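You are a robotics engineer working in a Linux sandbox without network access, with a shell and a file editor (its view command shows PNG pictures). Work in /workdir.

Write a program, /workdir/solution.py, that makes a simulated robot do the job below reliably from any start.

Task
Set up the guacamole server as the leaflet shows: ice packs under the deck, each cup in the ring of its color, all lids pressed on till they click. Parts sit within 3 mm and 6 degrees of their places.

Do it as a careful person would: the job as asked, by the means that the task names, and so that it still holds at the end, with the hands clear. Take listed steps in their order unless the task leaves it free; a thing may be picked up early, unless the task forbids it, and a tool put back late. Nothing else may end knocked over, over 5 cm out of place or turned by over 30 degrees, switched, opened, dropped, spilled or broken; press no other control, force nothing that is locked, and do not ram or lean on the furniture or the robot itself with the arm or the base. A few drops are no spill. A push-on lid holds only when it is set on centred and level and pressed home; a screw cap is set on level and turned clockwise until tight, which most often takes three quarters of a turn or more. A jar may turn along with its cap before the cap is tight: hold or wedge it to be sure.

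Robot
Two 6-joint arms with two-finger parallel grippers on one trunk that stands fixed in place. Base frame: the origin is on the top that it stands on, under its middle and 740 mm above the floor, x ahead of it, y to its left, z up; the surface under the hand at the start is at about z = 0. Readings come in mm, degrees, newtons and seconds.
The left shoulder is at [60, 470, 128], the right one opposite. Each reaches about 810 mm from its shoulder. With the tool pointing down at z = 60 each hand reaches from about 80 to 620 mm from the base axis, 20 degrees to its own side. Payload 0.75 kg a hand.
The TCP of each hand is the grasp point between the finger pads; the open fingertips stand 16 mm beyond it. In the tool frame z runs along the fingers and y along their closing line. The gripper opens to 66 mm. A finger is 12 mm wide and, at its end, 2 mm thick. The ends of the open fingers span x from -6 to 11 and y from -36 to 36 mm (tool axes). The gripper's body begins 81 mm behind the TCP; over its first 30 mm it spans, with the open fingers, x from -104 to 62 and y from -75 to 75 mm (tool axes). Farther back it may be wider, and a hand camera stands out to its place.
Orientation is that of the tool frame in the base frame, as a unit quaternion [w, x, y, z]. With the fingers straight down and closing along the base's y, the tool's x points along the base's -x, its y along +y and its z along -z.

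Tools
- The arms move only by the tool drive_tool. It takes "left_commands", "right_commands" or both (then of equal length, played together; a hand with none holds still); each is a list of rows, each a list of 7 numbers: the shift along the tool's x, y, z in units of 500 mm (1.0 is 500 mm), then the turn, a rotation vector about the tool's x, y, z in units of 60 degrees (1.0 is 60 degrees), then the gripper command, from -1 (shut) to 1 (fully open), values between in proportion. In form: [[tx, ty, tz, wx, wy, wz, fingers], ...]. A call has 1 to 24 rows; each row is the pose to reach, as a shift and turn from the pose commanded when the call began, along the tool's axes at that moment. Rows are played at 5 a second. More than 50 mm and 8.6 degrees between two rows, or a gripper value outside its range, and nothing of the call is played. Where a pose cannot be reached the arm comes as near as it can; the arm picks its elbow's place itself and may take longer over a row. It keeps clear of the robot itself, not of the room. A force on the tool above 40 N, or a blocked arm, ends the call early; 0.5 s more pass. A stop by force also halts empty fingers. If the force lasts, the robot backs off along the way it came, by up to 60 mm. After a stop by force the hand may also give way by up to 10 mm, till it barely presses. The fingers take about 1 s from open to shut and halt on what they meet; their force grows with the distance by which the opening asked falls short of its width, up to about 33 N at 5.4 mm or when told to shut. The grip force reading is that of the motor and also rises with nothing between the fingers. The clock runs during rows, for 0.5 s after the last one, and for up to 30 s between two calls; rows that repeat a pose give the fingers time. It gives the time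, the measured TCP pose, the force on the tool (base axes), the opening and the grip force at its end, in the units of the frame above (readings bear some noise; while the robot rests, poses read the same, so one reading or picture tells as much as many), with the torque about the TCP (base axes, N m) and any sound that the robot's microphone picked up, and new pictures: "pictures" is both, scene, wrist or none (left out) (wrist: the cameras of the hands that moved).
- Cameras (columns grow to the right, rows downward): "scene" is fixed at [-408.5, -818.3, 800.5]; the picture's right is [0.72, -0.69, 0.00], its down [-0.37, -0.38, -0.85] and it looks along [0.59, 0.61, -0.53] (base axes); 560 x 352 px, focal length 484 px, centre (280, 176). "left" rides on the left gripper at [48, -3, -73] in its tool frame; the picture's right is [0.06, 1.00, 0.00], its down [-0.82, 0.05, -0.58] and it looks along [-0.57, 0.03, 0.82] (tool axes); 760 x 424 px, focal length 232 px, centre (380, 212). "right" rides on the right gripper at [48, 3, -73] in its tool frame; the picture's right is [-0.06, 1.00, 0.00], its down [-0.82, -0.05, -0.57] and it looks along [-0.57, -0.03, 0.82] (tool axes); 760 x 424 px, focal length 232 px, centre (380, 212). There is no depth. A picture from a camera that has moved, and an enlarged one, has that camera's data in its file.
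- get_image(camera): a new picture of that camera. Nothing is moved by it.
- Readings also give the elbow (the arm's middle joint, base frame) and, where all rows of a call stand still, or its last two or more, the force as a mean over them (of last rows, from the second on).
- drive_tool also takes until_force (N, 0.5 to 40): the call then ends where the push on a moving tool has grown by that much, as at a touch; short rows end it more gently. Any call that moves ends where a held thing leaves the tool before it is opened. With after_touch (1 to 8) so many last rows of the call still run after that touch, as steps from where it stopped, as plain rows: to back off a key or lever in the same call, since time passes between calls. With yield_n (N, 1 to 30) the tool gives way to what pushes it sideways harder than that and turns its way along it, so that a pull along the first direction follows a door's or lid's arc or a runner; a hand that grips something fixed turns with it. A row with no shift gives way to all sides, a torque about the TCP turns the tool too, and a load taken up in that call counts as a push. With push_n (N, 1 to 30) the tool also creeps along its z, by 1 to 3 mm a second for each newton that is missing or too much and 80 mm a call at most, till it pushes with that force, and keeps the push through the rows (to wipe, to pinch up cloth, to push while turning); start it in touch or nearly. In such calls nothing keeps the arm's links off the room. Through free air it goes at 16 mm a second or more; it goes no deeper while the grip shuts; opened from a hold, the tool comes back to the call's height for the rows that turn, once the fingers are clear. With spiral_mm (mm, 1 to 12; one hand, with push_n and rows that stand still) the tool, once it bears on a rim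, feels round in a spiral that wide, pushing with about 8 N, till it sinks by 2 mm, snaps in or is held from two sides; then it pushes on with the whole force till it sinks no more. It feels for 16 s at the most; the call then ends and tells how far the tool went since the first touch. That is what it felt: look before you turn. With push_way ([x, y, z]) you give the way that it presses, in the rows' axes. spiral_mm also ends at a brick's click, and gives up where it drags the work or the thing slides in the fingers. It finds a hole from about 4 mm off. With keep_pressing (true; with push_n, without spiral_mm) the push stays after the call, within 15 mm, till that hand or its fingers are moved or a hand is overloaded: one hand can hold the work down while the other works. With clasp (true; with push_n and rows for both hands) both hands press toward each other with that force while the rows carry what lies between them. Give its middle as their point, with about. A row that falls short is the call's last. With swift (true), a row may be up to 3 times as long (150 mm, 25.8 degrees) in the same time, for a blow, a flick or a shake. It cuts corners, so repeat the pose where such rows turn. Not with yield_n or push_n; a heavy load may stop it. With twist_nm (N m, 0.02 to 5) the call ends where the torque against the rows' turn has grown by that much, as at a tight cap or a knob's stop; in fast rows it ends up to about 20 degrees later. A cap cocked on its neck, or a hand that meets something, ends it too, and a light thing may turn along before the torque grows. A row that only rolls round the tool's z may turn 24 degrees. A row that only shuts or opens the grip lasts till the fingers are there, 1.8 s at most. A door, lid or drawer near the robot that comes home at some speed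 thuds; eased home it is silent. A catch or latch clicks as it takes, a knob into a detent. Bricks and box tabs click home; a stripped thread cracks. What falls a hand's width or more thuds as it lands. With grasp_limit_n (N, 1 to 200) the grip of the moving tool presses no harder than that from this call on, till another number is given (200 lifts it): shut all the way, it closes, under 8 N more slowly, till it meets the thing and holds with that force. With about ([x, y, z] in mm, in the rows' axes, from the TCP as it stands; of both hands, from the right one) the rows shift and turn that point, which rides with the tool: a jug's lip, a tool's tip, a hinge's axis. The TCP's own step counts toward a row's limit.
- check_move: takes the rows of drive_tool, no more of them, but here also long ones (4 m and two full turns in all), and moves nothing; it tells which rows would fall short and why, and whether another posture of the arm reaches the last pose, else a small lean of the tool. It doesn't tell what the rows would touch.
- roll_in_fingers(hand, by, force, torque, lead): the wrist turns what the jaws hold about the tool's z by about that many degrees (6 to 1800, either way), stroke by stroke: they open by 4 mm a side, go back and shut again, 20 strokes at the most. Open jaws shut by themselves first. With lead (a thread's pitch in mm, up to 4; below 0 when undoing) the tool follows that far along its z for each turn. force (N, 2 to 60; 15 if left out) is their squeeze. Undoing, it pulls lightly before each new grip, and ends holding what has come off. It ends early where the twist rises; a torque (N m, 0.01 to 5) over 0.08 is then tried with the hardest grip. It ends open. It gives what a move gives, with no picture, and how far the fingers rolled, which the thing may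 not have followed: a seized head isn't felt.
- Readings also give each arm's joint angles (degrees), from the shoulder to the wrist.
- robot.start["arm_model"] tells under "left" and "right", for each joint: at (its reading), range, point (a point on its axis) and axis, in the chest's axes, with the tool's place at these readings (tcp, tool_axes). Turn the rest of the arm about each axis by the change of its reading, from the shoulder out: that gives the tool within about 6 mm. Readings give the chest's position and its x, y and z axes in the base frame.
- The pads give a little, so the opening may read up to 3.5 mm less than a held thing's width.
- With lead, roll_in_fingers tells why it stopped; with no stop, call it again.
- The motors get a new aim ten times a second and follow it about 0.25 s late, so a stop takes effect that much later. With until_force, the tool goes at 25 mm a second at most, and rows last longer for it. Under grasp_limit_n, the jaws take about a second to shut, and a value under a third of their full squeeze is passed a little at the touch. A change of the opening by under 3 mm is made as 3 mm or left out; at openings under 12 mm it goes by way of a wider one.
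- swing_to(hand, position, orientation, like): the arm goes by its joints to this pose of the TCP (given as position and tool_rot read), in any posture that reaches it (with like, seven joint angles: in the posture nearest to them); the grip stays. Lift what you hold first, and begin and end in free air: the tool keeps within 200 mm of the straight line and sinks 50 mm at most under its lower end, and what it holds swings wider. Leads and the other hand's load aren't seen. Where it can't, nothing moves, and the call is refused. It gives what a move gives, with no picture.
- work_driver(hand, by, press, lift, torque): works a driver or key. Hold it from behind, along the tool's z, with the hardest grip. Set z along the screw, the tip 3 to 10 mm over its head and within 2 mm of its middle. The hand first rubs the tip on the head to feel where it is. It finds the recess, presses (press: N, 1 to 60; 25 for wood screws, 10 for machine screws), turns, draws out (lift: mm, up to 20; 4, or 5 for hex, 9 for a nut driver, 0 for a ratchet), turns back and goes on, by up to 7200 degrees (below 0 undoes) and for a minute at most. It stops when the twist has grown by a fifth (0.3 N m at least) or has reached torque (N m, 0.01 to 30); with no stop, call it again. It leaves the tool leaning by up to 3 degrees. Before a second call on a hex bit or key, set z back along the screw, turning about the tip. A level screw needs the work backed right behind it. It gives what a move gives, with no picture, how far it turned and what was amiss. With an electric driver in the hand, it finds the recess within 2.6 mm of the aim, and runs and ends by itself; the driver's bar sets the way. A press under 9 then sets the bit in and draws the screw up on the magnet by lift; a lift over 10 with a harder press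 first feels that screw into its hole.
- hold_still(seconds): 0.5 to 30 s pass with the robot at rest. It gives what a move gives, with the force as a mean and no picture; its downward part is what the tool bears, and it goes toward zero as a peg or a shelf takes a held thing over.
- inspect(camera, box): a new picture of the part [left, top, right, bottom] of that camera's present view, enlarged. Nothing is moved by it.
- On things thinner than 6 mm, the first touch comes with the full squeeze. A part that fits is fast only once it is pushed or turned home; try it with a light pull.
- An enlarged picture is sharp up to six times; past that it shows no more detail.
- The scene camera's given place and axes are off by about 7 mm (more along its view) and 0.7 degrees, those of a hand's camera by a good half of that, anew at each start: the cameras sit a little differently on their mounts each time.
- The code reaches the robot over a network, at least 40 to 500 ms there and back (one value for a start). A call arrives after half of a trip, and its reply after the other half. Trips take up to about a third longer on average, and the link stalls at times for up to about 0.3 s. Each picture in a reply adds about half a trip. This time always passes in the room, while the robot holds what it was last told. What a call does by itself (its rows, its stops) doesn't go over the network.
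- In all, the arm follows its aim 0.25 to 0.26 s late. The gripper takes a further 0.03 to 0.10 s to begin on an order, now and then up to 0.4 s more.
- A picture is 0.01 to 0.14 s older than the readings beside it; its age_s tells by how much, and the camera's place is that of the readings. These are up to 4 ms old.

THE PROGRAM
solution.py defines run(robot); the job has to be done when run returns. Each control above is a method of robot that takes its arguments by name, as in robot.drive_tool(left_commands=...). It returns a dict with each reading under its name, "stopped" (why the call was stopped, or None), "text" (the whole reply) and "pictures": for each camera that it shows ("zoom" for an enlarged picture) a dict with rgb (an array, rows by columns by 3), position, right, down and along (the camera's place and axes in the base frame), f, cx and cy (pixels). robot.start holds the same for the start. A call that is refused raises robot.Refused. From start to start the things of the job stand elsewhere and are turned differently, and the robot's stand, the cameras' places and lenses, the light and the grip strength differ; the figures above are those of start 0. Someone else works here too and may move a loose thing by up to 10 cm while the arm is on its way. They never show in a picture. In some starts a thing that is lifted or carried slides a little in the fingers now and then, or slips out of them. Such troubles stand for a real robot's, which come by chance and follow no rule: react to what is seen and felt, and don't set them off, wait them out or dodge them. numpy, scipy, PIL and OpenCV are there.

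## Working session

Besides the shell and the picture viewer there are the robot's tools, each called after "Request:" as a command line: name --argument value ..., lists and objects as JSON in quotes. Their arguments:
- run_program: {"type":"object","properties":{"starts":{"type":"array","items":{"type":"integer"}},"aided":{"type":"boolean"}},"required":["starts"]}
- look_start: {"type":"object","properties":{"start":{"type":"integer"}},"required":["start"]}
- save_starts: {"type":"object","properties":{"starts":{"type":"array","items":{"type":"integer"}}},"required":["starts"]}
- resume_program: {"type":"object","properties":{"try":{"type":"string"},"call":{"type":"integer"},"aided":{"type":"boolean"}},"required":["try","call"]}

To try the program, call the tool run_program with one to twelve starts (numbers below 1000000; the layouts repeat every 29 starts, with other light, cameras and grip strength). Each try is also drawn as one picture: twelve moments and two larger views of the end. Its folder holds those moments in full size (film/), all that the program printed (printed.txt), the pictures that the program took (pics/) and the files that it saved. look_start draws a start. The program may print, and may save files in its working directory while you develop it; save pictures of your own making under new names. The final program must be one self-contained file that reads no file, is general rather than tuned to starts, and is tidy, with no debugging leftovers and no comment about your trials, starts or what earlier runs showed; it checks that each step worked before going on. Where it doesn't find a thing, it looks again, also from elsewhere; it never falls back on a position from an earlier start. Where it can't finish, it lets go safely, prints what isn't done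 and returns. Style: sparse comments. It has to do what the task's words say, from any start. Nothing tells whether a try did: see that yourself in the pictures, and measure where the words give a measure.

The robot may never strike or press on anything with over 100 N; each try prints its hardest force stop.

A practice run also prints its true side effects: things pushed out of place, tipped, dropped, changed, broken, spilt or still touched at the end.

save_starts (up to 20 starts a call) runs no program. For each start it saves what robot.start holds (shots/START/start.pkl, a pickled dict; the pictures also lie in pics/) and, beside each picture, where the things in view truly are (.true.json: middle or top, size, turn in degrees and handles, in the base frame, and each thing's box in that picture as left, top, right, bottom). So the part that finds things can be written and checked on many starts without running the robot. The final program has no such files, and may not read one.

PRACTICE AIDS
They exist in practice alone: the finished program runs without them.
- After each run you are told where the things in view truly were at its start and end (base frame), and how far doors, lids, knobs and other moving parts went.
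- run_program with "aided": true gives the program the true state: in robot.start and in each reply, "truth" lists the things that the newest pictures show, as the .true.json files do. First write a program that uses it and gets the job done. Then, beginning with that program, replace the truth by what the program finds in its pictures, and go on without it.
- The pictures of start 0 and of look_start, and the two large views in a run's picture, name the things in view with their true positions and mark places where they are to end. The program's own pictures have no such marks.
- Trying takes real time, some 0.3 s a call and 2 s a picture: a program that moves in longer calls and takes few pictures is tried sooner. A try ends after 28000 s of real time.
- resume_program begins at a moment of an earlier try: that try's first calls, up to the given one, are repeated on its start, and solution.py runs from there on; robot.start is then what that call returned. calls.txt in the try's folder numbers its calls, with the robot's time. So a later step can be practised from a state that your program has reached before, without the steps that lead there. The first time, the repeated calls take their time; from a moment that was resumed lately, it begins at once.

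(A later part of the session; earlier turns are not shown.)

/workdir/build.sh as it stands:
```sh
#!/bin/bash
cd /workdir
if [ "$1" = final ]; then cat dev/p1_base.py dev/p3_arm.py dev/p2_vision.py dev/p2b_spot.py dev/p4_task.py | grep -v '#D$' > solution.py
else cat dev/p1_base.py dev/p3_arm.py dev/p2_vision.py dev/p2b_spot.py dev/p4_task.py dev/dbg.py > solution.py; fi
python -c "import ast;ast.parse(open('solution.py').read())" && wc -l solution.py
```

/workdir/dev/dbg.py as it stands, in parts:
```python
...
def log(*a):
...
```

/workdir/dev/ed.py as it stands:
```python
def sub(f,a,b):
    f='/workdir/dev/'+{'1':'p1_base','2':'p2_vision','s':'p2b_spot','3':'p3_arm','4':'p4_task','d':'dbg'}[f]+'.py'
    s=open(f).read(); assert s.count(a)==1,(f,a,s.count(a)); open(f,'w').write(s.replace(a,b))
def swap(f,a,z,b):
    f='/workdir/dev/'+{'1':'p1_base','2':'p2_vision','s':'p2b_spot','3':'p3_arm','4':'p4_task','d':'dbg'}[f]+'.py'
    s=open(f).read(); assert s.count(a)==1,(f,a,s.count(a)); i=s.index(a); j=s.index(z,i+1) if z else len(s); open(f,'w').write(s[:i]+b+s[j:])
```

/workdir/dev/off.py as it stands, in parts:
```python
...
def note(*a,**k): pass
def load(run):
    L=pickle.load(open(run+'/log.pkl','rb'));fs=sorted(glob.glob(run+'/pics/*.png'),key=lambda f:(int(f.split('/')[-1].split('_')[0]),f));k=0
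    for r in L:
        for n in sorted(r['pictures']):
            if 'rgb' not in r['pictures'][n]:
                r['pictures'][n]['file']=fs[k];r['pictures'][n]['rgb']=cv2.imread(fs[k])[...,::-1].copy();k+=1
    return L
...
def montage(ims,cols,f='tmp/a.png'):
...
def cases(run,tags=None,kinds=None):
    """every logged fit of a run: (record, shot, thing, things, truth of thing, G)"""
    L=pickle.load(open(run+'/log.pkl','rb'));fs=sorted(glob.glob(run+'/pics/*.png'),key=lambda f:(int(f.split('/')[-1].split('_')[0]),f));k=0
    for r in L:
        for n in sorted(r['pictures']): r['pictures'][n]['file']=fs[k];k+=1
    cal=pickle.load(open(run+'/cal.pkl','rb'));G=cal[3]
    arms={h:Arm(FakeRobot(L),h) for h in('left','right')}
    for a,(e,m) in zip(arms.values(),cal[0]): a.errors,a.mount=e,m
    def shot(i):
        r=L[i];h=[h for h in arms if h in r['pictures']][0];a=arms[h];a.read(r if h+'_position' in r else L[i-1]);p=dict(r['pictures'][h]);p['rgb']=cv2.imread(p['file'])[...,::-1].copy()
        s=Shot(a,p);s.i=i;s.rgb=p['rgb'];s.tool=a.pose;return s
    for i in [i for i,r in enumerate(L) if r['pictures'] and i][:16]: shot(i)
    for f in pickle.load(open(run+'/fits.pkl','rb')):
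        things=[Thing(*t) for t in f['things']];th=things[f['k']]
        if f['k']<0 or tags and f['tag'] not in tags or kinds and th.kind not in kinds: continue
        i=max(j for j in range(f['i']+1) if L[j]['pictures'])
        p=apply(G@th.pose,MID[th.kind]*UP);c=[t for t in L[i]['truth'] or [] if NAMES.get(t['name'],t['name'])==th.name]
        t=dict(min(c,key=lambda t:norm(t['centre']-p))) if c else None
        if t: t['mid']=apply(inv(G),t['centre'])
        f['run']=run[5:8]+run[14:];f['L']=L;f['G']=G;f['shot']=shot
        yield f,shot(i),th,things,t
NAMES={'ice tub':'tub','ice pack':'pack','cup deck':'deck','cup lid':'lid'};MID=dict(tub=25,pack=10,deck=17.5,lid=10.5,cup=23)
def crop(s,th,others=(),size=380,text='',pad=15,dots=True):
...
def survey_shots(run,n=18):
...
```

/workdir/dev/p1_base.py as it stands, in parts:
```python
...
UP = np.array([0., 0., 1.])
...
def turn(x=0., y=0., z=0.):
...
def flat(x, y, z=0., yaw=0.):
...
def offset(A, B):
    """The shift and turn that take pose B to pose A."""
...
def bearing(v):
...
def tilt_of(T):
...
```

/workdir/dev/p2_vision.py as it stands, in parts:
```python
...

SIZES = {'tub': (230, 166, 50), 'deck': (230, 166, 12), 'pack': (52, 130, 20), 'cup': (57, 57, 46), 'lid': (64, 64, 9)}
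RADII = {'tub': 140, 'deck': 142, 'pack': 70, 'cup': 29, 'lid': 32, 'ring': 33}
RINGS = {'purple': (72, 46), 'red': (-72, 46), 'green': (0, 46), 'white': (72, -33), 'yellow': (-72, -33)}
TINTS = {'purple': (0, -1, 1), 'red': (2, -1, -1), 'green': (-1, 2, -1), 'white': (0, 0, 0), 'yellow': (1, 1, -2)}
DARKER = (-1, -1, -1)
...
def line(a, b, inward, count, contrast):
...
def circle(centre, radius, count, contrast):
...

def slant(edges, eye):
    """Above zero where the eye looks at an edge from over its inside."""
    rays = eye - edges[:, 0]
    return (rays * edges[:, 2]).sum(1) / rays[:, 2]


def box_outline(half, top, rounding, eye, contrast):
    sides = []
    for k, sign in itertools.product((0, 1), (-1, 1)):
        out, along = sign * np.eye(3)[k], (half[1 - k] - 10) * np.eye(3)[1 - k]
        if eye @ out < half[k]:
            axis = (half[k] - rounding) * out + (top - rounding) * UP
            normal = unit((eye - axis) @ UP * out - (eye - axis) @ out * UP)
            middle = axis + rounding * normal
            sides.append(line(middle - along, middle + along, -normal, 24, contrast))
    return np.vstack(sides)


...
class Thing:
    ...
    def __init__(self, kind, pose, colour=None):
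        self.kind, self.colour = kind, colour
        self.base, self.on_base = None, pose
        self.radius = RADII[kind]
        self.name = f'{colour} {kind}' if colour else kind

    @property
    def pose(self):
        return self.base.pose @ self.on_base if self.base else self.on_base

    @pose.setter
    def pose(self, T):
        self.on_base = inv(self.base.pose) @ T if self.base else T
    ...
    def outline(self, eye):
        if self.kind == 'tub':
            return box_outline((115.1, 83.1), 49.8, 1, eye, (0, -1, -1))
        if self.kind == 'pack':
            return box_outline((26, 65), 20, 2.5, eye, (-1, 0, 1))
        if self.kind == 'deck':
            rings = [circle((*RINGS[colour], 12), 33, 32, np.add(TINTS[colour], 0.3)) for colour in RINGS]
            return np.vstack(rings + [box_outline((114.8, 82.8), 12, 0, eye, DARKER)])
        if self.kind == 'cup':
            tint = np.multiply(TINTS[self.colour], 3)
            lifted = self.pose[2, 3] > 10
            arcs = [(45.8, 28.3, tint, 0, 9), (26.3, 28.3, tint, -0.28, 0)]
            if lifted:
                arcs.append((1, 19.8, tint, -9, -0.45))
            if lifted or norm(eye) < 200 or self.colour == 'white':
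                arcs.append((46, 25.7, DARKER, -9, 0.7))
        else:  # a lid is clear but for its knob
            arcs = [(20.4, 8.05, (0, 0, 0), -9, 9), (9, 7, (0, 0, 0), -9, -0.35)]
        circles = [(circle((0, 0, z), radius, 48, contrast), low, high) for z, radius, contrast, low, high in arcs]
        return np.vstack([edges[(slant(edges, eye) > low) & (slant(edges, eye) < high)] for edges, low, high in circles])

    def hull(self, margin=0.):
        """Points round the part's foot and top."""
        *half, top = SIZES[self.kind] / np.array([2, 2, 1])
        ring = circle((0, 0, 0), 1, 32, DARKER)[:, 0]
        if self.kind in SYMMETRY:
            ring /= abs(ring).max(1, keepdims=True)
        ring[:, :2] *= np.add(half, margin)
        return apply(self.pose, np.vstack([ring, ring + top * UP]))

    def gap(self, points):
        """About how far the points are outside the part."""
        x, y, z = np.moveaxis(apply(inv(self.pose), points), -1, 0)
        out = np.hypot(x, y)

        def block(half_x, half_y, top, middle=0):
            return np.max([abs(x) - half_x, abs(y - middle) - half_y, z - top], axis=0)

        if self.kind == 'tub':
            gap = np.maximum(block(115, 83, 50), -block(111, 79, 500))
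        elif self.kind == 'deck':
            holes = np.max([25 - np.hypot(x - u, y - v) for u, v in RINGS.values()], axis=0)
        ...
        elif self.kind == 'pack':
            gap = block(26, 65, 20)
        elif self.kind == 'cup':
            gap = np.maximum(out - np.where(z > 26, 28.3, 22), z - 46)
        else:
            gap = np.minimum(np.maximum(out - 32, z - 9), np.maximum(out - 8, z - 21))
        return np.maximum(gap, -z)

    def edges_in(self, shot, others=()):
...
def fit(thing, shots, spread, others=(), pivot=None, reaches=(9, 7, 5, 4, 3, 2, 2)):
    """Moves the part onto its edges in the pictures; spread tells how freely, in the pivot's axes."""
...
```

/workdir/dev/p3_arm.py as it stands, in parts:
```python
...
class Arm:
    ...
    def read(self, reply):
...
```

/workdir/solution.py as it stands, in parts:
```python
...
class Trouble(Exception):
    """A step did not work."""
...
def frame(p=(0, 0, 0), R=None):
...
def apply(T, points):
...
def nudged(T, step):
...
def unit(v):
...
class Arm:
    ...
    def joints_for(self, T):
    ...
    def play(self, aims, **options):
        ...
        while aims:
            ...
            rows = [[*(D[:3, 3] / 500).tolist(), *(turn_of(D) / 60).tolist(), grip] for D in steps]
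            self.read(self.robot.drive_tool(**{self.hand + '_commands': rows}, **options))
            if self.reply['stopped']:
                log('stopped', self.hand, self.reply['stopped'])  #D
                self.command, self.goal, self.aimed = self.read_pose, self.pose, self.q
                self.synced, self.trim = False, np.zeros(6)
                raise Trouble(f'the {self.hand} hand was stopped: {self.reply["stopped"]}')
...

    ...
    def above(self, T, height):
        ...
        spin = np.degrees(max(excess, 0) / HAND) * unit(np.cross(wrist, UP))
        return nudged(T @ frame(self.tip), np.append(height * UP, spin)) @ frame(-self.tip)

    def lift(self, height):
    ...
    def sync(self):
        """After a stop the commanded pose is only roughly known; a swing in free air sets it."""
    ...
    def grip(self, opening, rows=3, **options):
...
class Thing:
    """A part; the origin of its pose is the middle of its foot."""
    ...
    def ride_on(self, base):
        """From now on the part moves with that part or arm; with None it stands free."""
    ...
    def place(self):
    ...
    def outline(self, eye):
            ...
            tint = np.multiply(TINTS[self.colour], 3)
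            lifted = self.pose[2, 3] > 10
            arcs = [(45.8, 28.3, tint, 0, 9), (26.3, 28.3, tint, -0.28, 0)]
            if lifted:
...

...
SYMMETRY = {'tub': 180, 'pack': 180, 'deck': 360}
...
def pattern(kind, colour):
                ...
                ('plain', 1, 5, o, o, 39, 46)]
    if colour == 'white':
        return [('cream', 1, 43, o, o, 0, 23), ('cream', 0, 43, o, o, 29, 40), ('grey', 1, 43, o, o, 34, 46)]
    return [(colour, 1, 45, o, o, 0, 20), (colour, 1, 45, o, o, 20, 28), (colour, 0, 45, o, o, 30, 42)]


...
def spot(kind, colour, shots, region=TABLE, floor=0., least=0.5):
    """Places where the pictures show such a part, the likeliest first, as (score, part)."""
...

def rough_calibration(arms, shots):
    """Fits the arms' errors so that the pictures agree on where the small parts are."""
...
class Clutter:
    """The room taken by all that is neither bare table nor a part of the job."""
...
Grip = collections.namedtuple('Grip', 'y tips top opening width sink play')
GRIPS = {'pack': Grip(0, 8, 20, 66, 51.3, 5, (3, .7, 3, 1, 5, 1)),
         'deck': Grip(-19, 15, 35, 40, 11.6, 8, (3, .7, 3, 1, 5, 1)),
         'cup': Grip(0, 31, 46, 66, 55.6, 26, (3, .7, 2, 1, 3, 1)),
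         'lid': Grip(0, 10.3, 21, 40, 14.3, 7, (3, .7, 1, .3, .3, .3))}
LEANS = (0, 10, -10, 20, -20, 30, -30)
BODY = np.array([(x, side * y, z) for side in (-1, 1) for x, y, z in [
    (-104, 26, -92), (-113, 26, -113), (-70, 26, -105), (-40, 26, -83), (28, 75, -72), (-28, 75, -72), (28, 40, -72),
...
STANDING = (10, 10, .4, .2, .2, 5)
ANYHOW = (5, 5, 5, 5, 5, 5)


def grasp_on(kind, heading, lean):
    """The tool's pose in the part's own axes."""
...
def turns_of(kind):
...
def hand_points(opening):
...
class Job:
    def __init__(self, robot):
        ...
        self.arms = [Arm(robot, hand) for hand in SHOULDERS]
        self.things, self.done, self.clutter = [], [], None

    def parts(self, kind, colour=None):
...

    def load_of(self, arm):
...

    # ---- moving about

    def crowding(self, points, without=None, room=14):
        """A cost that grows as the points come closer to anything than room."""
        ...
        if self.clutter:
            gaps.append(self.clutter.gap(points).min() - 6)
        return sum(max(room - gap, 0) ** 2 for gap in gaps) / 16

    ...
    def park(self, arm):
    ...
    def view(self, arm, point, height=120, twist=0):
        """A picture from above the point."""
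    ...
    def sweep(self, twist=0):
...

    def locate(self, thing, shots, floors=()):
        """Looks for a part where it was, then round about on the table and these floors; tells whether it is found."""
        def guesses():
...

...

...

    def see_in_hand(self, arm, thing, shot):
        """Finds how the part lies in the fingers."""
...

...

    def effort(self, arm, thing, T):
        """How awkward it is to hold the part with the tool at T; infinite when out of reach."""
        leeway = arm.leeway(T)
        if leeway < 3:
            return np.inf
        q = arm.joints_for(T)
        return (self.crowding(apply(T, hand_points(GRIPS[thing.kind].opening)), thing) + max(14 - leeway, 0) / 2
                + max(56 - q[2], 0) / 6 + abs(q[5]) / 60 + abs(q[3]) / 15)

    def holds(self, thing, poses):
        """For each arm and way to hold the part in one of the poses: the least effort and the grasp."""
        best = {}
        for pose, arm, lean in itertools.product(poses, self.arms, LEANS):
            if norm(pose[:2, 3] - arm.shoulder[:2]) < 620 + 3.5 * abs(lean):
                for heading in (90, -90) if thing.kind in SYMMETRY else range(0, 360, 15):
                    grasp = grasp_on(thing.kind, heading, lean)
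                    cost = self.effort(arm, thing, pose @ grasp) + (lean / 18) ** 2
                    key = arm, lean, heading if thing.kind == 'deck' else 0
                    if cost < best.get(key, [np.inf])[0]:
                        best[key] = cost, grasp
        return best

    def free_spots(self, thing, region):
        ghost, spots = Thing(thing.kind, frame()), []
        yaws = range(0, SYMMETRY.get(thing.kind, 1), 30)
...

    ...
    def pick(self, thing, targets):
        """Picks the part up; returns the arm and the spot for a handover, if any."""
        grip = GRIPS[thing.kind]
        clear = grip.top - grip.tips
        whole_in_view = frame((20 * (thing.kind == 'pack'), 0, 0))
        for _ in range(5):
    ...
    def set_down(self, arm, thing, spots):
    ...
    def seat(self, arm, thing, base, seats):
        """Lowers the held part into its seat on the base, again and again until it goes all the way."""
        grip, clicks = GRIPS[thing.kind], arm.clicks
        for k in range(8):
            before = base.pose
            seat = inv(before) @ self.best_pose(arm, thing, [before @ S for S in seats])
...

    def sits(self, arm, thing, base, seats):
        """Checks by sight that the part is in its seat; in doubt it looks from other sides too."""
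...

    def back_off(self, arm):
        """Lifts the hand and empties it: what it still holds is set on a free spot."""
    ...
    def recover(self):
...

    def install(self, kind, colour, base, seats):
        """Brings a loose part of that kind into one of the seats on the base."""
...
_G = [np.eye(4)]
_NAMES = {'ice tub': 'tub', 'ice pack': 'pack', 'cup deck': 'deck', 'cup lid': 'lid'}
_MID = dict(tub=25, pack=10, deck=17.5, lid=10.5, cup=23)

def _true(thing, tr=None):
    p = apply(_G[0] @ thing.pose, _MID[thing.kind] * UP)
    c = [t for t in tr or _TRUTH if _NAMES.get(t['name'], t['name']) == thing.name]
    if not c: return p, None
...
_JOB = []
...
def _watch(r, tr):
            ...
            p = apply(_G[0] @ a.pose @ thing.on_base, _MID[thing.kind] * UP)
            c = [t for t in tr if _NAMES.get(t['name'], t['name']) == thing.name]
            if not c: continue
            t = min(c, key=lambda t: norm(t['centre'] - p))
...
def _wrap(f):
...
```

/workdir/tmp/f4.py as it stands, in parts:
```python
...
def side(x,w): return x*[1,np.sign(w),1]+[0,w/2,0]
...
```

```bash
cd /workdir && cat > tmp/j.py <<'E'
import pickle,numpy as np,glob,sys
for run in sorted(sum([glob.glob(f'runs/{a}*') for a in sys.argv[1:]],[])):
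    L=pickle.load(open(run+'/log.pkl','rb'));seated={};last={};deck=None
    print(run)
    for i,r in enumerate(L):
        tr=r['truth'] or []
        d=[t for t in tr if t['name']=='cup deck'];tb=[t for t in tr if t['name']=='ice tub']
        for t in tr:
            if t['name'].endswith(' cup'):
                n=t['name'];s=(t['centre'][2],t['tilt'])
                if s[0]==51 and max(r.get('left_grasp_force',0),r.get('right_grasp_force',0))<3: seated[n]=1
                if n in seated and (abs(s[0]-51)>1 or s[1]>2) and s!=last.get(n):
                    h=[x[:-9] for x in r['call'][1] if x.endswith('commands')]
                    h=h[0] if h else 'left'
                    print('  ',i,n,t['centre'],t['tilt'],'|',h,r[h+'_position'],r[h+'_ft_force'],r[h+'_gripper_width'],'deck',deck and deck['centre'],d and (d[0]['centre'],d[0]['yaw'],d[0]['tilt']),'tub',tb and (tb[0]['centre'],tb[0]['yaw']))
                last[n]=s
        if d: deck=d[0]
E
python tmp/j.py 017 018 019 020 021
```

```text
runs/017_start1
runs/018_start1
runs/019_start1
runs/020_start0
   269 green cup [221.0, 59.0, 65.0] 24 | left [277.4, 143.9, 95.3] [-1.6, -0.4, 5.9] 14.2 deck [213.0, 104.0, 61.0] ([211.0, 102.0, 61.0], -169.0, 0) tub ([212.0, 101.0, 25.0], 11.0)
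   269 purple cup [156.0, 45.0, 70.0] 39 | left [277.4, 143.9, 95.3] [-1.6, -0.4, 5.9] 14.2 deck [213.0, 104.0, 61.0] ([211.0, 102.0, 61.0], -169.0, 0) tub ([212.0, 101.0, 25.0], 11.0)
   270 red cup [291.0, 70.0, 61.0] 11 | left [276.9, 144.1, 93.4] [-1.9, -0.7, 10.8] 14.2 deck [211.0, 102.0, 61.0] ([211.0, 102.0, 61.0], -170.0, 0) tub ([211.0, 102.0, 25.0], 10.0)
   271 green cup [219.0, 59.0, 68.0] 42 | left [277.2, 144.8, 92.9] [-1.1, -0.4, 19.4] 14.5 deck [211.0, 102.0, 61.0] ([211.0, 104.0, 61.0], -170.0, 0) tub ([212.0, 103.0, 25.0], 10.0)
   322 green cup [219.0, 58.0, 68.0] 41 | right [289.5, 68.7, 97.4] [-1.4, -3.8, 5.8] 14.2 deck [212.0, 104.0, 61.0] ([211.0, 103.0, 61.0], -170.0, 0) tub ([212.0, 103.0, 25.0], 10.0)
   325 red cup [291.0, 71.0, 55.0] 1 | right [290.3, 70.8, 100.8] [-6.4, -11.5, -5.9] 14.2 deck [211.0, 103.0, 61.0] ([211.0, 103.0, 61.0], -170.0, 0) tub ([212.0, 103.0, 25.0], 10.0)
   348 green cup [219.0, 58.0, 68.0] 40 | right [220.0, 60.7, 124.8] [3.6, 17.2, 10.5] 14.2 deck [211.0, 103.0, 61.0] ([211.0, 103.0, 61.0], -170.0, 0) tub ([212.0, 103.0, 25.0], 10.0)
   355 green cup [220.0, 58.0, 68.0] 39 | right [219.4, 61.4, 124.2] [3.6, 12.5, 14.9] 14.2 deck [211.0, 103.0, 61.0] ([211.0, 103.0, 61.0], -170.0, 0) tub ([212.0, 103.0, 25.0], 10.0)
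   358 green cup [220.0, 58.0, 68.0] 38 | right [219.7, 60.4, 136.0] [5.3, 18.0, 4.0] 14.2 deck [212.0, 103.0, 61.0] ([212.0, 103.0, 61.0], -170.0, 0) tub ([212.0, 103.0, 25.0], 10.0)
   363 green cup [220.0, 58.0, 68.0] 37 | right [218.8, 60.0, 131.0] [-6.4, -18.9, -5.6] 14.2 deck [212.0, 103.0, 61.0] ([212.0, 103.0, 61.0], -170.0, 0) tub ([212.0, 103.0, 25.0], 10.0)
   385 green cup [220.0, 58.0, 67.0] 37 | right [219.6, 61.2, 123.6] [4.6, 14.0, 11.7] 14.2 deck [212.0, 103.0, 61.0] ([212.0, 103.0, 61.0], -170.0, 0) tub ([212.0, 103.0, 25.0], 10.0)
   394 green cup [220.0, 58.0, 67.0] 36 | right [220.2, 60.3, 123.1] [6.3, 21.4, 6.6] 14.2 deck [212.0, 103.0, 61.0] ([212.0, 103.0, 61.0], -170.0, 0) tub ([212.0, 103.0, 25.0], 10.0)
   407 green cup [220.0, 58.0, 67.0] 35 | right [219.9, 59.3, 131.2] [-5.7, -21.0, -5.5] 14.2 deck [212.0, 103.0, 61.0] ([212.0, 103.0, 61.0], -170.0, 0) tub ([212.0, 103.0, 25.0], 10.0)
   445 green cup [220.0, 58.0, 67.0] 34 | right [222.3, 62.1, 123.1] [4.2, 13.4, 9.4] 14.2 deck [212.0, 103.0, 61.0] ([212.0, 103.0, 61.0], -170.0, 0) tub ([212.0, 103.0, 25.0], 10.0)
   473 green cup [221.0, 58.0, 67.0] 33 | right [220.7, 60.8, 123.0] [4.3, 16.5, 11.4] 14.2 deck [212.0, 103.0, 61.0] ([212.0, 103.0, 61.0], -170.0, 0) tub ([212.0, 103.0, 25.0], 10.0)
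runs/020_start2
runs/020_start3
runs/020_start4
runs/021_start12
runs/021_start15
runs/021_start22
   322 white cup [13.0, 290.0, 27.0] 74 | right [118.8, 99.4, 95.3] [-0.1, 3.8, 2.9] 24.2 deck [191.0, 139.0, 61.0] ([191.0, 139.0, 61.0], 169.0, 0) tub ([191.0, 139.0, 25.0], 168.0)
runs/021_start5
runs/021_start8
```

```bash
cd /workdir && cat > tmp/j2.py <<'E'
import pickle,numpy as np,glob,sys
for run in sorted(sum([glob.glob(f'runs/{a}*') for a in sys.argv[1:]],[])):
    L=pickle.load(open(run+'/log.pkl','rb'));last={}
    print(run)
    for i,r in enumerate(L):
        tr=r['truth'] or [];out=[]
        if 'left_position' not in r: continue
        for t in tr:
            if t['name'].endswith(' cup') or t['name'] in('cup deck','ice tub'):
                n=t['name'];o=last.get(n);last[n]=t
                far=min(np.linalg.norm(np.subtract(r[h+'_position'],t['centre'])[:2]) for h in('left','right'))>35
                if o and n.endswith(' cup') and o['centre'][2]==51 and far and abs((t['yaw']-o['yaw']+180)%360-180)>2.5: out.append((n,o['yaw'],t['yaw']))
                if o and n=='ice tub' and np.linalg.norm(np.subtract(o['centre'],t['centre']))>1.9: out.append((n,list(np.subtract(t['centre'],o['centre']))))
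        if out:
            h=[x[:-9] for x in r['call'][1] if x.endswith('commands')];h=h[0] if h else 'left'
            print('  ',i,str(out).replace('np.float64',''),h,r[h+'_position'][2],r[h+'_ft_force'],r[h+'_gripper_width'])
E
python tmp/j2.py 019 020 021 | cut -c1-200; python - <<'E'
import pickle
L=pickle.load(open('/workdir/runs/020_start0/log.pkl','rb'))
print([t for t in L[269]['truth'] if t['name'] in('green cup','ice pack')])
E
```

```text
runs/019_start1
runs/020_start0
   269 [('ice tub', [(0.0), (-3.0), (0.0)]), ('green cup', -33.0, -40.0), ('purple cup', -2.0, -36.0), ('white cup', -76.0, -72.0)] left 95.3 [-1.6, -0.4, 5.9] 14.2
   270 [('red cup', 20.0, 83.0)] left 93.4 [-1.9, -0.7, 10.8] 14.2
   271 [('green cup', -45.0, 11.0), ('purple cup', -52.0, -24.0), ('white cup', -39.0, -25.0)] left 92.9 [-1.1, -0.4, 19.4] 14.5
runs/020_start2
runs/020_start3
   98 [('ice tub', [(0.0), (2.0), (0.0)])] left 29.7 [-2.5, 1.7, 1.9] 60.8
runs/020_start4
   384 [('ice tub', [(2.0), (-1.0), (0.0)]), ('red cup', -105.0, -100.0), ('purple cup', 177.0, 170.0)] right 92.4 [-7.2, -11.9, -2.8] 24.3
runs/021_start12
runs/021_start15
runs/021_start22
   322 [('green cup', 25.0, 43.0), ('yellow cup', -30.0, -27.0), ('white cup', 63.0, -36.0)] right 95.3 [-0.1, 3.8, 2.9] 24.2
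runs/021_start5
   149 [('ice tub', [(0.0), (2.0), (0.0)])] left 43.4 [8.5, -24.3, -2.4] 51.5
runs/021_start8
[{'name': 'ice pack', 'centre': [266.0, 112.0, 16.0], 'size': [52.0, 130.0, 20.0], 'yaw': -169.0, 'tilt': 0, 'foot_top_z': [6.0, 26.0]}, {'name': 'ice pack', 'centre': [158.0, 91.0, 16.0], 'size': [52.0, 130.0, 20.0], 'yaw': 11.0, 'tilt': 0, 'foot_top_z': [6.0, 26.0]}, {'name': 'green cup', 'centre': [221.0, 59.0, 65.0], 'size': [57.0, 57.0, 46.0], 'yaw': -40.0, 'tilt': 24, 'foot_top_z': [28.0, 103.0]}]
```

```bash
cd /workdir && cat > tmp/e.py <<'E'
exec(open('dev/ed.py').read())
sub('2',"""SIZES = {'tub': (230, 166, 50), 'deck': (230, 166, 12), 'pack': (52, 130, 20), 'cup': (57, 57, 46), 'lid': (64, 64, 9)}
RADII = {'tub': 140, 'deck': 142, 'pack': 70, 'cup': 29, 'lid': 32, 'ring': 33}
""","""SIZES = {'tub': (230, 166, 50), 'deck': (230, 166, 12), 'pack': (52, 130, 20), 'cup': (57, 57, 46), 'lid': (64, 64, 9),
         'closed cup': (64, 64, 48)}
RADII = {'tub': 140, 'deck': 142, 'pack': 70, 'cup': 29, 'lid': 32, 'closed cup': 32, 'ring': 33, 'blob': 30}
LID_ON_CUP = 39
""")
sub('2',"""        self.base, self.on_base = None, pose
        self.radius = RADII[kind]
        self.name = f'{colour} {kind}' if colour else kind
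""","""        self.base, self.on_base = None, pose

    @property
    def name(self):
        return f'{self.colour} {self.kind}' if self.colour else self.kind

    @property
    def radius(self):
        return RADII[self.kind] + 30 * (tilt_of(self.pose) > 15)
""")
swap('2',"        if self.kind == 'cup':\n            tint","    def hull(",'''        if self.kind == 'lid':
            return knob_outline(0, eye)
        tint = np.multiply(TINTS[self.colour], 3)
        tipped, lifted = tilt_of(self.pose) > 15, self.pose[2, 3] > 10
        edges = [arc(45.8, 28.3, tint, eye, low=0), arc(26.3, 28.3, tint, eye, -0.28, 0)]
        if lifted:
            edges.append(arc(1, 19.8, tint, eye, high=-0.45))
        if tipped:
            edges += flanks((28, 38), (28.3, 28.3), tint, eye) + flanks((3, 16), (20.4, 22.8), tint, eye)
        if self.kind == 'closed cup':
            edges += [knob_outline(LID_ON_CUP, eye)] * int(eye[2] > 30)
        elif eye[2] > 60 and (lifted or norm(eye) < 200 or self.colour == 'white'):
            edges.append(arc(46, 25.7, DARKER, eye, high=0.7))
        return np.vstack(edges)

''')
swap('2',"def slant(","def box_outline",'''def arc(z, radius, contrast, eye, low=-np.inf, high=np.inf):
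    """A circle, as far as the slant of the view is in that range; above zero it is seen from over its inside."""
    edges = circle((0, 0, z), radius, 48, contrast)
    rays = eye - edges[:, 0]
    slant = (rays * edges[:, 2]).sum(1) / rays[:, 2]
    return edges[(slant > low) & (slant < high)]


def flanks(heights, radii, contrast, eye):
    """The two straight edges of a round body that is seen from its side."""
    if norm(eye[:2]) < max(abs(eye[2]), 40):
        return []
    spread = np.degrees(np.arccos(radii[0] / norm(eye[:2])))
    outs = [turn(z=bearing(eye) + side * spread)[:, 0] for side in (-1, 1)]
    return [line(*(np.outer(radii, out) + np.outer(heights, UP)), -out, 4, contrast) for out in outs]


def knob_outline(z, eye):
    """A lid is clear but for its knob."""
    return np.vstack([arc(z + 20.4, 8.05, (0, 0, 0), eye), arc(z + 9, 7, (0, 0, 0), eye, high=-0.35)])


''')
sub('2',"""        elif self.kind == 'cup':
            gap = np.maximum(out - np.where(z > 26, 28.3, 22), z - 46)
        else:
            gap = np.minimum(np.maximum(out - 32, z - 9), np.maximum(out - 8, z - 21))
""","""        elif self.kind == 'cup':
            gap = np.maximum(out - np.where(z > 26, 28.3, 22), z - 46)
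        else:
            top = SIZES[self.kind][2]
            gap = np.minimum(np.maximum(out - 32, z - top), np.maximum(out - 8, z - top - 12))
""")
E
python tmp/e.py; cat > tmp/t10.py <<'E'
exec(open('dev/off.py').read())
rows=[];ims=[]
for run in sorted(glob.glob('runs/02[01]*')):
    for f,s,th,things,t in cases(run,['sits'],['cup','lid']):
        deck=[x for x in things if x.kind=='deck'][0]
        th.pose=f['before']
        cups=[c for c in things if c.kind=='cup' and c.pose[2,3]>20]
        for c in cups:
            c.pose=deck.pose@flat(*RINGS[c.colour],-15)
            for l in [l for l in things if l.kind=='lid' and l.pose[2,3]>40 and norm(l.place-c.place)<12]: things.remove(l);c.kind='closed cup'
        for c in cups:
            tr=[x for x in f['L'][s.i]['truth'] if x['name']==c.colour+' cup']
            good=bool(tr) and tr[0]['centre'][2]==51
            main=norm(c.place-th.place)<12
            if not main and (good or not tr): continue
            b=c.pose
            sh=fit(c,[s],(1.5,1.5,1,.3,.3,.3),things,reaches=(4,3,2,2));d=offset(c.pose,b)
            rows.append((c.name,good,sh,norm(d[:2]),d[2]))
            if not good or sh<.6 or norm(d[:2])>2: print(f['run'],s.i,c.name,good,round(sh,2),d.round(1));ims.append(crop(s,c,things,250,f"{f['run']} {s.i} {sh:.2f}"))
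            c.pose=b
for n in sorted({r[0] for r in rows}):
    a=np.array([r[2:] for r in rows if r[0]==n and r[1]]);print(n,len(a),a.min(0),a.max(0))
montage(ims[:15],5)
E
rm -f tmp/a.png; python tmp/t10.py
```

```text
0200 248 yellow cup True 0.91 [ 1.3  1.6  0.1 -0.1  0.1 -0. ]
0200 277 green cup False 0.16 [-0.   0.6 -0.2 -0.  -0.  -0. ]
0200 302 green cup False 0.12 [ 0.6 -0.3  0.1  0.   0.  -0. ]
0200 329 green cup False 0.23 [ 0.2 -0.3  0.3 -0.   0.  -0. ]
02115 319 green closed cup True 0.86 [ 1.5 -1.5 -0.5 -0.2 -0.1  0. ]
02122 325 white closed cup False 0.31 [-0.1  0.2  0.1 -0.  -0.1  0. ]
02122 351 white closed cup False 0.32 [-0.1  0.1 -0.1 -0.1 -0.   0. ]
02122 379 white closed cup False 0.0 [ 0.  0.  0. -0.  0.  0.]
green closed cup 9 [ 0.75  0.73 -0.88] [0.93 2.12 0.71]
green cup 9 [ 0.77  0.36 -0.57] [0.93 1.36 0.35]
purple closed cup 9 [ 0.62  0.22 -0.31] [0.88 1.61 1.84]
purple cup 9 [ 0.74  0.06 -0.89] [0.91 1.36 0.35]
red closed cup 9 [ 0.71  0.56 -0.  ] [0.96 1.49 1.33]
red cup 11 [ 0.75  0.2  -0.78] [0.88 1.79 0.17]
white closed cup 9 [ 0.77  0.49 -0.65] [0.96 1.74 1.22]
white cup 9 [ 0.89  0.17 -0.83] [0.98 1.72 0.23]
yellow closed cup 9 [ 0.75  0.47 -0.89] [0.86 1.53 0.91]
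yellow cup 11 [ 0.79  0.27 -1.  ] [0.91 2.07 0.61]
```

```bash
cd /workdir && cat dev/xh.py | cut -c1-300; cat dev/x4.py | cut -c1-300; sed -n '1,3p;270,280p' runs/020_start0/calls.txt | cut -c1-150; cat runs/021_start22/printed.txt
```

```text
def setup(robot):
    arms=[Arm(robot,h) for h in('left','right')]
    for a,(e,m) in zip(arms,CAL[0]): a.errors,a.mount=np.array(e),np.array(m)
    for a in arms: a.sync()
    return arms,[Thing(k,np.array(p),c) for k,p,c in CAL[1]]
def zoom(a,p,half=70,tag=''):
    C=a.camera_at(a.q);c=apply(inv(C),p);f=a.robot.start['pictures'][a.hand]['f'];u=c[:2]/c[2]*f+[380,212];w=np.array([half,half*424/760])
    u=np.clip(u,w,[760,424]-w);a.robot.inspect(camera=a.hand,box=[int(v) for v in (*(u-w),*(u+w))]);log('zoom',tag)
def st(a,tag): log(tag,a.pose[:3,3],'w',a.width,'g',a.reply[a.hand+'_grasp_force'],'F',a.force,a.reply['stopped'])
def get(things,kind,colour=None,near=None):
    c=[t for t in things if t.kind==kind and t.colour==colour]
    return c[0] if near is None else min(c,key=lambda t:norm(t.pose[:2,3]-near))
def run(robot):
    (L,R),things=setup(robot)
    L.travel(frame((200,130,260),pointing(-72,40)),260)
    for hd in (18,108,63):
        R.travel(frame((330,-270,130),pointing(hd)),130);L.look();zoom(L,apply(R.pose,(0,0,-90)),150)
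1 1.0 s swing_to
2 2.0 s swing_to
3 4.9 s drive_tool
270 557.5 s drive_tool
271 558.9 s drive_tool
272 560.1 s drive_tool
273 561.1 s drive_tool
274 563.7 s drive_tool
275 565.5 s drive_tool
276 567.5 s drive_tool
277 568.4 s drive_tool
278 571.5 s drive_tool
279 572.5 s drive_tool
280 573.6 s drive_tool
The server is set up.
```

```bash
cd /workdir && cat > tmp/e.py <<'E'
exec(open('dev/ed.py').read())
# arm
sub('3',"""            self.read(self.robot.drive_tool(**{self.hand + '_commands': rows}, **options))
""","""            try:
                self.read(self.robot.drive_tool(**{self.hand + '_commands': rows}, **options))
            except self.robot.Refused as refusal:
                raise Trouble(f'a move of the {self.hand} hand was refused: {refusal}')
""")
sub('3',"""        return nudged(T @ frame(self.tip), np.append(height * UP, spin)) @ frame(-self.tip)
""","""        way = UP - T[:3, 1] * T[2, 1] * (abs(T[2, 1]) > 0.1)
        return nudged(T @ frame(self.tip), np.append(height * way, spin)) @ frame(-self.tip)
""")
# spot
sub('s',"""    if colour == 'white':
        return [('cream', 1, 43""","""    if kind in ('blob', 'closed cup'):
        name = colour.replace('white', 'cream')
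        return [(name, 1, 28, o, o, 0, 23), (name, 0, 28, o, o, 46, 54)]
    if colour == 'white':
        return [('cream', 1, 43""")
sub('s',"""def rough_calibration(""",'''def tipped_toward(heading, tilt):
    return turn(z=heading) @ turn(y=tilt)


def fallen_poses(cup, shots, region, others):
    """The poses that fit a cup best when it may lie anyhow."""
    blobs = [blob for floor in (0, 20, 40, 60) for blob in spot('blob', cup.colour, shots, region, floor, 0.3)]
    middles, tries = [], []
    for _, blob in sorted(blobs, key=lambda blob: -blob[0]):
        middle = apply(blob.pose, 28 * UP)
        if all(norm(middle - other) > 30 for other in middles):
            middles.append(middle)
    for middle, tilt in itertools.product(middles[:3], (0, 22, 45, 70, 95, 180)):
        for heading in np.linspace(0, 360, int(1.5 + 13 * np.sin(np.radians(tilt))), endpoint=False):
            cup.pose = frame(middle, tipped_toward(heading, tilt)) @ frame(-27 * UP)
            tries.append((fit(cup, shots, (8, 8, 8, 8, 8, 8), others, frame(middle), (12, 9, 6, 4, 2)), cup.pose))
    log('fallen', [(round(s, 2), b.pose[:3, 3]) for s, b in blobs][:8], [(round(s, 2), apply(T, 23 * UP).round(), round(tilt_of(T)), round(bearing(T[:3, 2]))) for s, T in sorted(tries, key=lambda pair: -pair[0])[:8]])  #D
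    return [T for _, T in sorted(tries, key=lambda pair: -pair[0])[:2]]


def rough_calibration(''')
# task
sub('4',"""         'lid': Grip(0, 10.3, 21, 40, 14.3, 7, (3, .7, 1, .3, .3, .3))}
LEANS = (0, 10, -10, 20, -20, 30, -30)
""","""         'lid': Grip(0, 10.3, 21, 40, 14.3, 7, (3, .7, 1, .3, .3, .3)),
         'closed cup': Grip(0, 49.8, 60, 40, 14.3, 26, (3, .7, 2, 1, 4, 1))}
""")
sub('4',"""        self.things, self.done, self.clutter = [], [], None
""","""        self.things, self.clutter = [], None

    @property
    def clicks(self):
        return sum(arm.clicks for arm in self.arms)
""")
sub('4',"""    # ---- moving about
""","""    def free_arm(self, place):
        return min((arm for arm in self.arms if not self.load_of(arm)),
                   key=lambda arm: abs(norm(arm.shoulder[:2] - place) - 350) + 120 * arm.parked)

    # ---- moving about
""")
sub('4',"""            gaps.append(self.clutter.gap(points).min() - 6)
""","""            gaps += [self.clutter.gap(points).min() - 6, points[:, 2].min() * 2]
""")
swap('4',"    def locate(","    def see_in_hand",'''    def guesses(self, thing, shots):
        """Poses to try for a part: where it was, round about, and with several views also on top of others or fallen."""
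        before, region = thing.pose, thing.place + [[-170], [170]]
        if len(shots) > 2 and thing.colour:
            yield from fallen_poses(thing, shots, region, self.things)
        yield before
        twins = [other for other in self.parts(thing.kind, thing.colour) if other is not thing]
        twins += [other for other in self.things if (thing.kind, other.kind) == ('lid', 'closed cup')]
        for floor in (0, 25, 55, 75) if len(shots) > 1 else (0,):
            for _, found in spot(thing.kind, thing.colour, shots, region, floor)[:5]:
                if all(norm(twin.place - found.place) > 25 for twin in twins):
                    yield min((found.pose @ Z for Z in turns_of(thing.kind)), key=lambda T: norm(offset(T, before)))

    def locate(self, thing, shots):
        """Fits a part to the pictures; tells whether it is found."""
        before = thing.pose
        for guess in self.guesses(thing, shots):
            for spread in (STANDING, ANYHOW)[:len(shots)]:
                thing.pose = guess
                share = fit(thing, shots, spread, self.things, frame(guess[:3, 3]))
                note('locate' if guess is before or norm(offset(guess, before)) < 1e-6 else 'locate2', thing=thing, share=share, before=before, job=self)  #D
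                if share > (0.45 if thing.tipped else 0.6):
                    return True
        thing.pose = before
        return False

    def look_around(self, thing):
        arm, inward = self.free_arm(thing.place), unit(np.append([300, 0] - thing.place, 0))
        point = np.append(thing.place, 0)
        return self.locate(thing, [self.view(arm, point + turn(z=aside) @ inward * abs(aside), 190, aside * 0.7)
                                   for aside in (0, 70, -70)])

    def search(self, thing):
        """Looks for a part from several sides with a free hand, at last all over the table."""
        if self.look_around(thing):
            return
        shots, kind = self.sweep(), 'blob' if thing.colour else thing.kind
        sightings = [seen for floor in (0, 45) for seen in spot(kind, thing.colour, shots, floor=floor, least=0.4)]
        for _, found in sorted(sightings, key=lambda seen: -seen[0])[:8]:
            if all(other is thing or norm(other.place - found.place) > 25 for other in self.things):
                thing.pose = found.pose
                if self.look_around(thing):
                    return
        raise Trouble(f'the {thing.name} is not to be seen')

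''')
sub('2',"""        return RADII[self.kind] + 30 * (tilt_of(self.pose) > 15)
""","""        return RADII[self.kind] + 30 * self.tipped

    @property
    def tipped(self):
        return self.pose[2, 2] < 0.97
""")
sub('2',"""        tipped, lifted = tilt_of(self.pose) > 15, self.pose[2, 3] > 10
""","""        lifted = self.pose[2, 3] > 10
""")
sub('2',"        if tipped:\n","        if self.tipped:\n")
swap('4',"    def effort(","    def free_spots",'''    def effort(self, arm, thing, T):
        """How awkward it is to hold the part with the tool at T; infinite when out of reach."""
        leeway = arm.leeway(T)
        if leeway < 3:
            return np.inf
        q = arm.joints_for(T)
        return (self.crowding(apply(T, hand_points(GRIPS[thing.kind].opening)), thing) + max(14 - leeway, 0) / 2
                + max(56 - q[2], 0) / 6 + abs(q[5]) / 60 + abs(q[3]) / 15
                + ((180 - tilt_of(T)) / 18) ** 2 + (20 * T[2, 1]) ** 2)

    def holds(self, thing, poses):
        """For each arm and way to hold the part in one of the poses: the least effort and the grasp."""
        best, most = {}, 60 if thing.tipped else 30
        for pose, arm, lean in itertools.product(poses, self.arms, range(-most, most + 1, 10)):
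            if norm(pose[:2, 3] - arm.shoulder[:2]) < 620 + 3.5 * (abs(lean) + tilt_of(pose)):
                for heading in (90, -90) if thing.kind in SYMMETRY else bearing(pose[2]) + np.arange(0, 360, 15):
                    grasp = grasp_on(thing.kind, heading, lean)
                    cost = self.effort(arm, thing, pose @ grasp)
                    key = arm, lean, heading if thing.kind == 'deck' else 0
                    if cost < best.get(key, [np.inf])[0]:
                        best[key] = cost, grasp
        return best

''')
sub('4',"        clear = grip.top - grip.tips\n","        clear = grip.top - grip.tips + 20 * thing.tipped\n")
sub('4',"""        grip, clicks = GRIPS[thing.kind], arm.clicks
        for k in range(8):
""","""        grip, clicks = GRIPS[thing.kind], arm.clicks
        for k in range(5):
""")
swap('4',"    def sits(","    def back_off",'''    def sits(self, thing, base, seat):
        """Checks by sight that the part is in its seat; in doubt it looks from other sides too."""
        arm, shots, on_base = self.free_arm(thing.place), [], inv(base.pose) @ thing.pose
        for twist in (0, 50, -50):
            shots.append(self.view(arm, apply(base.pose @ seat, GRIPS[thing.kind].top * UP), 110, twist))
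            if thing.kind != 'deck':
                self.locate(base, shots)
            before = base.pose @ on_base  #D
            thing.pose = base.pose @ on_base
            if thing.colour:
                share = fit(thing, shots, IN_RING, self.things, reaches=(4, 3, 2, 2))
            else:
                share = fit(thing, shots, ANYHOW, self.things)
            note('sits', thing=thing, share=share, before=before, job=self)  #D
            wanted = (base.pose @ seat)[:3, 3]
            aside, rise = norm(thing.place - wanted[:2]), thing.hull()[:32, 2].max() - wanted[2]
            log('SITS', thing.name, share, aside, rise, 'ODD' * (len(shots) > 1))  #D
            if share > 0.5 and aside < 2.7 and rise < 2.4:
                if thing.kind != 'deck':
                    thing.pose = base.pose @ on_base
                return True
        return False

''')
sub('4',"ANYHOW = (5, 5, 5, 5, 5, 5)\n","IN_RING = (1.5, 1.5, 1, .3, .3, .3)\nANYHOW = (5, 5, 5, 5, 5, 5)\n")
swap('4',"    def install(",None,'''    def bring(self, thing, base, seats):
        """One try to bring the part into one of the seats on the base; after a mishap the part is found anew."""
        clicks = self.clicks
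        try:
            for _ in range(3):
                arm, handover = self.pick(thing, [base.pose @ seat for seat in seats])
                if handover is None:
                    self.seat(arm, thing, base, seats)
                    if thing.kind == 'lid' or self.sits(thing, base, seats[0]):
                        return True
                    raise Trouble(f'the {thing.name} does not sit right')
                self.set_down(arm, thing, [handover])
        except Trouble as trouble:
            print('Trying again:', trouble)
            log('TROUBLE', trouble)  #D
            clicked = thing.kind == 'lid' and self.clicks > clicks
            if clicked:
                thing.ride_on(None)
            self.recover()
            if clicked:
                return True
            self.search(thing)
        return False

    # ---- the steps of the leaflet

    def install(self, thing, base, seats):
        thing.ride_on(None)
        if not any(self.bring(thing, base, seats) for _ in range(6)):
            raise Trouble(f'the {thing.name} could not be put in its place')

    def nearest_loose(self, kind, place):
        return min((part for part in self.parts(kind) if not part.base), key=lambda part: norm(part.place - place))

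    def put_packs(self):
        tub = self.parts('tub')[0]
        for bay in sorted((flat(x, 0, 6) for x in (-55, 55)), key=lambda S: (tub.pose @ S)[1, 3]):
            pack = self.nearest_loose('pack', (tub.pose @ bay)[:2, 3])
            self.install(pack, tub, [bay])
            pack.ride_on(tub)

    def put_deck(self):
        tub, deck = self.parts('tub')[0], self.parts('deck')[0]
        self.install(deck, tub, [S for S in (flat(0, 0, 43, yaw) for yaw in (0, 180)) if (tub.pose @ S)[0, 1] > -0.4])
        tub.ride_on(deck)

    def cups(self):
        return [thing for colour in RINGS for thing in self.things if thing.colour == colour]

    def secure(self, cup):
        """Puts the cup in its ring unless it is seen to be there; tells whether it was."""
        deck, ring = self.parts('deck')[0], flat(*RINGS[cup.colour], -15)
        if cup.base is deck:
            if self.sits(cup, deck, ring):
                return True
            print(f'The {cup.name} has left its ring.')
            self.search(cup)
        self.install(cup, deck, [ring])
        cup.ride_on(deck)
        return False

    def put_cups(self):
        for cup in self.cups():
            self.secure(cup)

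    def put_lids(self):
        deck = self.parts('deck')[0]
        for cup in sorted(self.cups(), key=lambda cup: -cup.place[1]):
            for _ in range(6):
                self.secure(cup)
                lid = self.nearest_loose('lid', cup.place)
                if self.bring(lid, deck, [flat(*RINGS[cup.colour], LID_ON_CUP - 15)]):
                    break
            else:
                raise Trouble(f'the {cup.name} could not be closed')
            self.things.remove(lid)
            cup.kind = 'closed cup'
            self.secure(cup)

    def review(self):
        if not any(all(self.secure(cup) for cup in self.cups()) for _ in range(4)):
            raise Trouble('the cups do not stay in their rings')

    def retire(self):
        self.recover()
        for arm in self.arms:
            self.park(arm)


def run(robot):
    job = Job(robot)
    steps = [('finding the parts', job.survey), ('ice packs', job.put_packs), ('deck', job.put_deck),
             ('cups', job.put_cups), ('lids', job.put_lids), ('last check', job.review)]
    try:
        while steps:
            steps[0][1]()
            del steps[0]
        print('The server is set up.')
    except Exception as error:
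        log(traceback.format_exc())  #D
        print(f'Not done: {", ".join(name for name, _ in steps)} ({error}).')
        job.recover()
    for arm in job.arms:
        try:
            job.park(arm)
        except Trouble as trouble:
            print('While parking:', trouble)
''')
swap('4',"    def retire(","\ndef run(robot)","")
sub('d',"""    c = [t for t in tr or _TRUTH if _NAMES.get(t['name'], t['name']) == thing.name]""","""    c = [t for t in tr or _TRUTH if _NAMES.get(t['name'], t['name']) == thing.name.replace('closed ', '')]""")
sub('d',"""c = [t for t in tr if _NAMES.get(t['name'], t['name']) == thing.name]
            if""","""c = [t for t in tr if _NAMES.get(t['name'], t['name']) == thing.name.replace('closed ', '')]
            if""")
sub('d',"_MID = dict(tub=25, pack=10, deck=17.5, lid=10.5, cup=23)","_MID = dict(tub=25, pack=10, deck=17.5, lid=10.5, cup=23); _MID['closed cup'] = 23")
E
python tmp/e.py; sed -i "s/lid=10.5,cup=23)$/lid=10.5,cup=23);MID['closed cup']=23/; s/t\['name'\])==th.name\]/t['name'])==th.name.replace('closed ','')]/" dev/off.py
cat > dev/resume.py <<'E'
"""python dev/resume.py RUN CALL 'code'  -> solution.py that restores the job's state and runs code"""
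import sys,pickle,subprocess,numpy as np,base64,zlib
run,call,code=sys.argv[1],int(sys.argv[2]),sys.argv[3]
subprocess.run('./build.sh')
cal=pickle.load(open(f'runs/{run}/cal.pkl','rb'));f=[f for f in pickle.load(open(f'runs/{run}/fits.pkl','rb')) if f['i']<=call]
things=f[-1]['things'] if f else cal[1]
exec(open('dev/off.py').read().replace("def load(run)","def _load(run)"))
shots,_=survey_shots('runs/'+run);casts={s.arm.hand:s.arm.casts[:9] for s in shots};L=pickle.load(open(f'runs/{run}/log.pkl','rb'))
blob=base64.b64encode(zlib.compress(pickle.dumps((cal,things,casts,L[0]['pictures']))))
open('solution.py','a').write(f'''

def _resumed(robot):
    import base64,zlib
    cal,things,casts,pics=pickle.loads(zlib.decompress(base64.b64decode({blob!r})))
    robot.start['pictures']=pics
    job=Job(robot);_JOB[:]=[job];_G[0]=cal[3];pickle.dump(cal,open('cal.pkl','wb'))
    for a,(e,m) in zip(job.arms,cal[0]):
        a.errors,a.mount,a.casts=e,m,casts[a.hand];a.goal=a.pose;a.opening=a.width;a.sync()
    job.things=[Thing(*t) for t in things]
    c=job.clutter=Clutter.__new__(Clutter);solid=np.arange(0,400,10)[:,None,None]<cal[2]
    c.gaps=10*np.where(solid,0.5-ndimage.distance_transform_edt(solid),ndimage.distance_transform_edt(~solid)-0.5)
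    tub,deck=job.parts('tub')[0],job.parts('deck')[0]
    for p in job.parts('pack'):
        if norm(p.place-tub.place)<70: p.ride_on(tub)
    if deck.pose[2,3]>30:
        tub.ride_on(deck)
        for c in job.cups():
            if c.pose[2,3]>20:
                c.pose=deck.pose@flat(*RINGS[c.colour],-15);c.ride_on(deck)
                for l in job.parts('lid'):
                    if l.pose[2,3]>40 and norm(l.place-c.place)<15: job.things.remove(l);c.kind='closed cup'
    exec({code!r},globals(),locals())
    for a in job.arms: job.park(a)
run=_wrap(_resumed)
''')
E
python dev/resume.py 020_start0 277 "job.secure(job.parts('cup','green')[0])"
```

```text
1467 solution.pyTraceback (most recent call last):
  File "/workdir/dev/resume.py", line 8, in <module>
    shots,_=survey_shots('runs/'+run);casts={s.arm.hand:s.arm.casts[:9] for s in shots};L=pickle.load(open(f'runs/{run}/log.pkl','rb'))
                         ~~~~~~~^~~~
TypeError: can only concatenate str (not "function") to str
```

Request:
resume_program --try "020_start0" --call 277 --aided true

```text
start 0: the program ran to its end; ended at 569 s after 0 calls; force stops 0; side effects: none; picture: runs/022_start0/film.png
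truly, at the start (base frame, mm): ice tub middle [211.0, 104.0, 25.0], turned 10.0 degrees; ice pack middle [496.0, 426.0, 10.0], turned -174.0 degrees; ice pack middle [470.0, 132.0, 10.0], turned -26.0 degrees; cup deck middle [271.0, 387.0, 18.0], turned -123.0 degrees; green cup middle [39.0, -86.0, 23.0], turned 91.0 degrees; red cup middle [335.0, -294.0, 23.0], turned -95.0 degrees; purple cup middle [590.0, -239.0, 23.0], turned -177.0 degrees; yellow cup middle [451.0, -87.0, 23.0], turned 11.0 degrees; white cup middle [353.0, -71.0, 23.0], turned -131.0 degrees; cup lid middle [240.0, -62.0, 11.0], turned 161.0 degrees; cup lid middle [402.0, -181.0, 11.0], turned -161.0 degrees; cup lid middle [232.0, -290.0, 11.0], turned -116.0 degrees; cup lid middle [504.0, -255.0, 11.0], turned -89.0 degrees; cup lid middle [464.0, 5.0, 11.0], turned -97.0 degrees; pit collar middle [342.0, -393.0, 12.0], turned -90.0 degrees; guacamole server leaflet middle [641.0, 68.0, 133.0], turned -92.0 degrees
truly, at the end (base frame, mm): ice tub middle [212.0, 103.0, 25.0], turned 10.0 degrees; cup deck middle [211.0, 104.0, 61.0], turned -170.0 degrees; green cup middle [220.0, 59.0, 68.0], turned 11.0 degrees; red cup middle [291.0, 72.0, 51.0], turned 83.0 degrees; purple cup middle [149.0, 45.0, 51.0], turned -24.0 degrees; yellow cup middle [277.0, 150.0, 51.0], turned -67.0 degrees; white cup middle [135.0, 123.0, 51.0], turned -25.0 degrees; cup lid middle [277.0, 150.0, 78.0], turned -26.0 degrees; cup lid middle [402.0, -181.0, 11.0], turned -161.0 degrees; cup lid middle [232.0, -290.0, 11.0], turned -116.0 degrees; cup lid middle [504.0, -255.0, 11.0], turned -89.0 degrees; cup lid middle [464.0, 5.0, 11.0], turned -97.0 degrees; tall glass middle [342.0, -480.0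, 45.0], turned -90.0 degrees; pit collar middle [254.0, -480.0, 12.0], turned -90.0 degrees; pit collar middle [254.0, -393.0, 12.0], turned -90.0 degrees; tall glass middle [427.0, -480.0, 45.0], turned -90.0 degrees
EXC [Arm(robot, hand) for hand in SHOULDERS]
                 ~~~^^^^^^^^^^^^^
  File "solution.py", line 137, in __init__
    self.mount = inv(self.read_pose) @ camera_pose(robot.start['pictures'][hand])
                                                   ~~~~~~~~~~~~~~~~~~~~~~~^^^^^^
KeyError: 'right'
```

```bash
cd /workdir && sed -i "s/^shots,_=survey_shots/run=sys.argv[1];shots,_=survey_shots/" dev/resume.py && python dev/resume.py 020_start0 277 "job.secure(job.parts('cup','green')[0])" && tail -3 solution.py | cut -c1-100
```

```text
1467 solution.py
    exec("job.secure(job.parts('cup','green')[0])",globals(),locals())
    for a in job.arms: job.park(a)
run=_wrap(_resumed)
```

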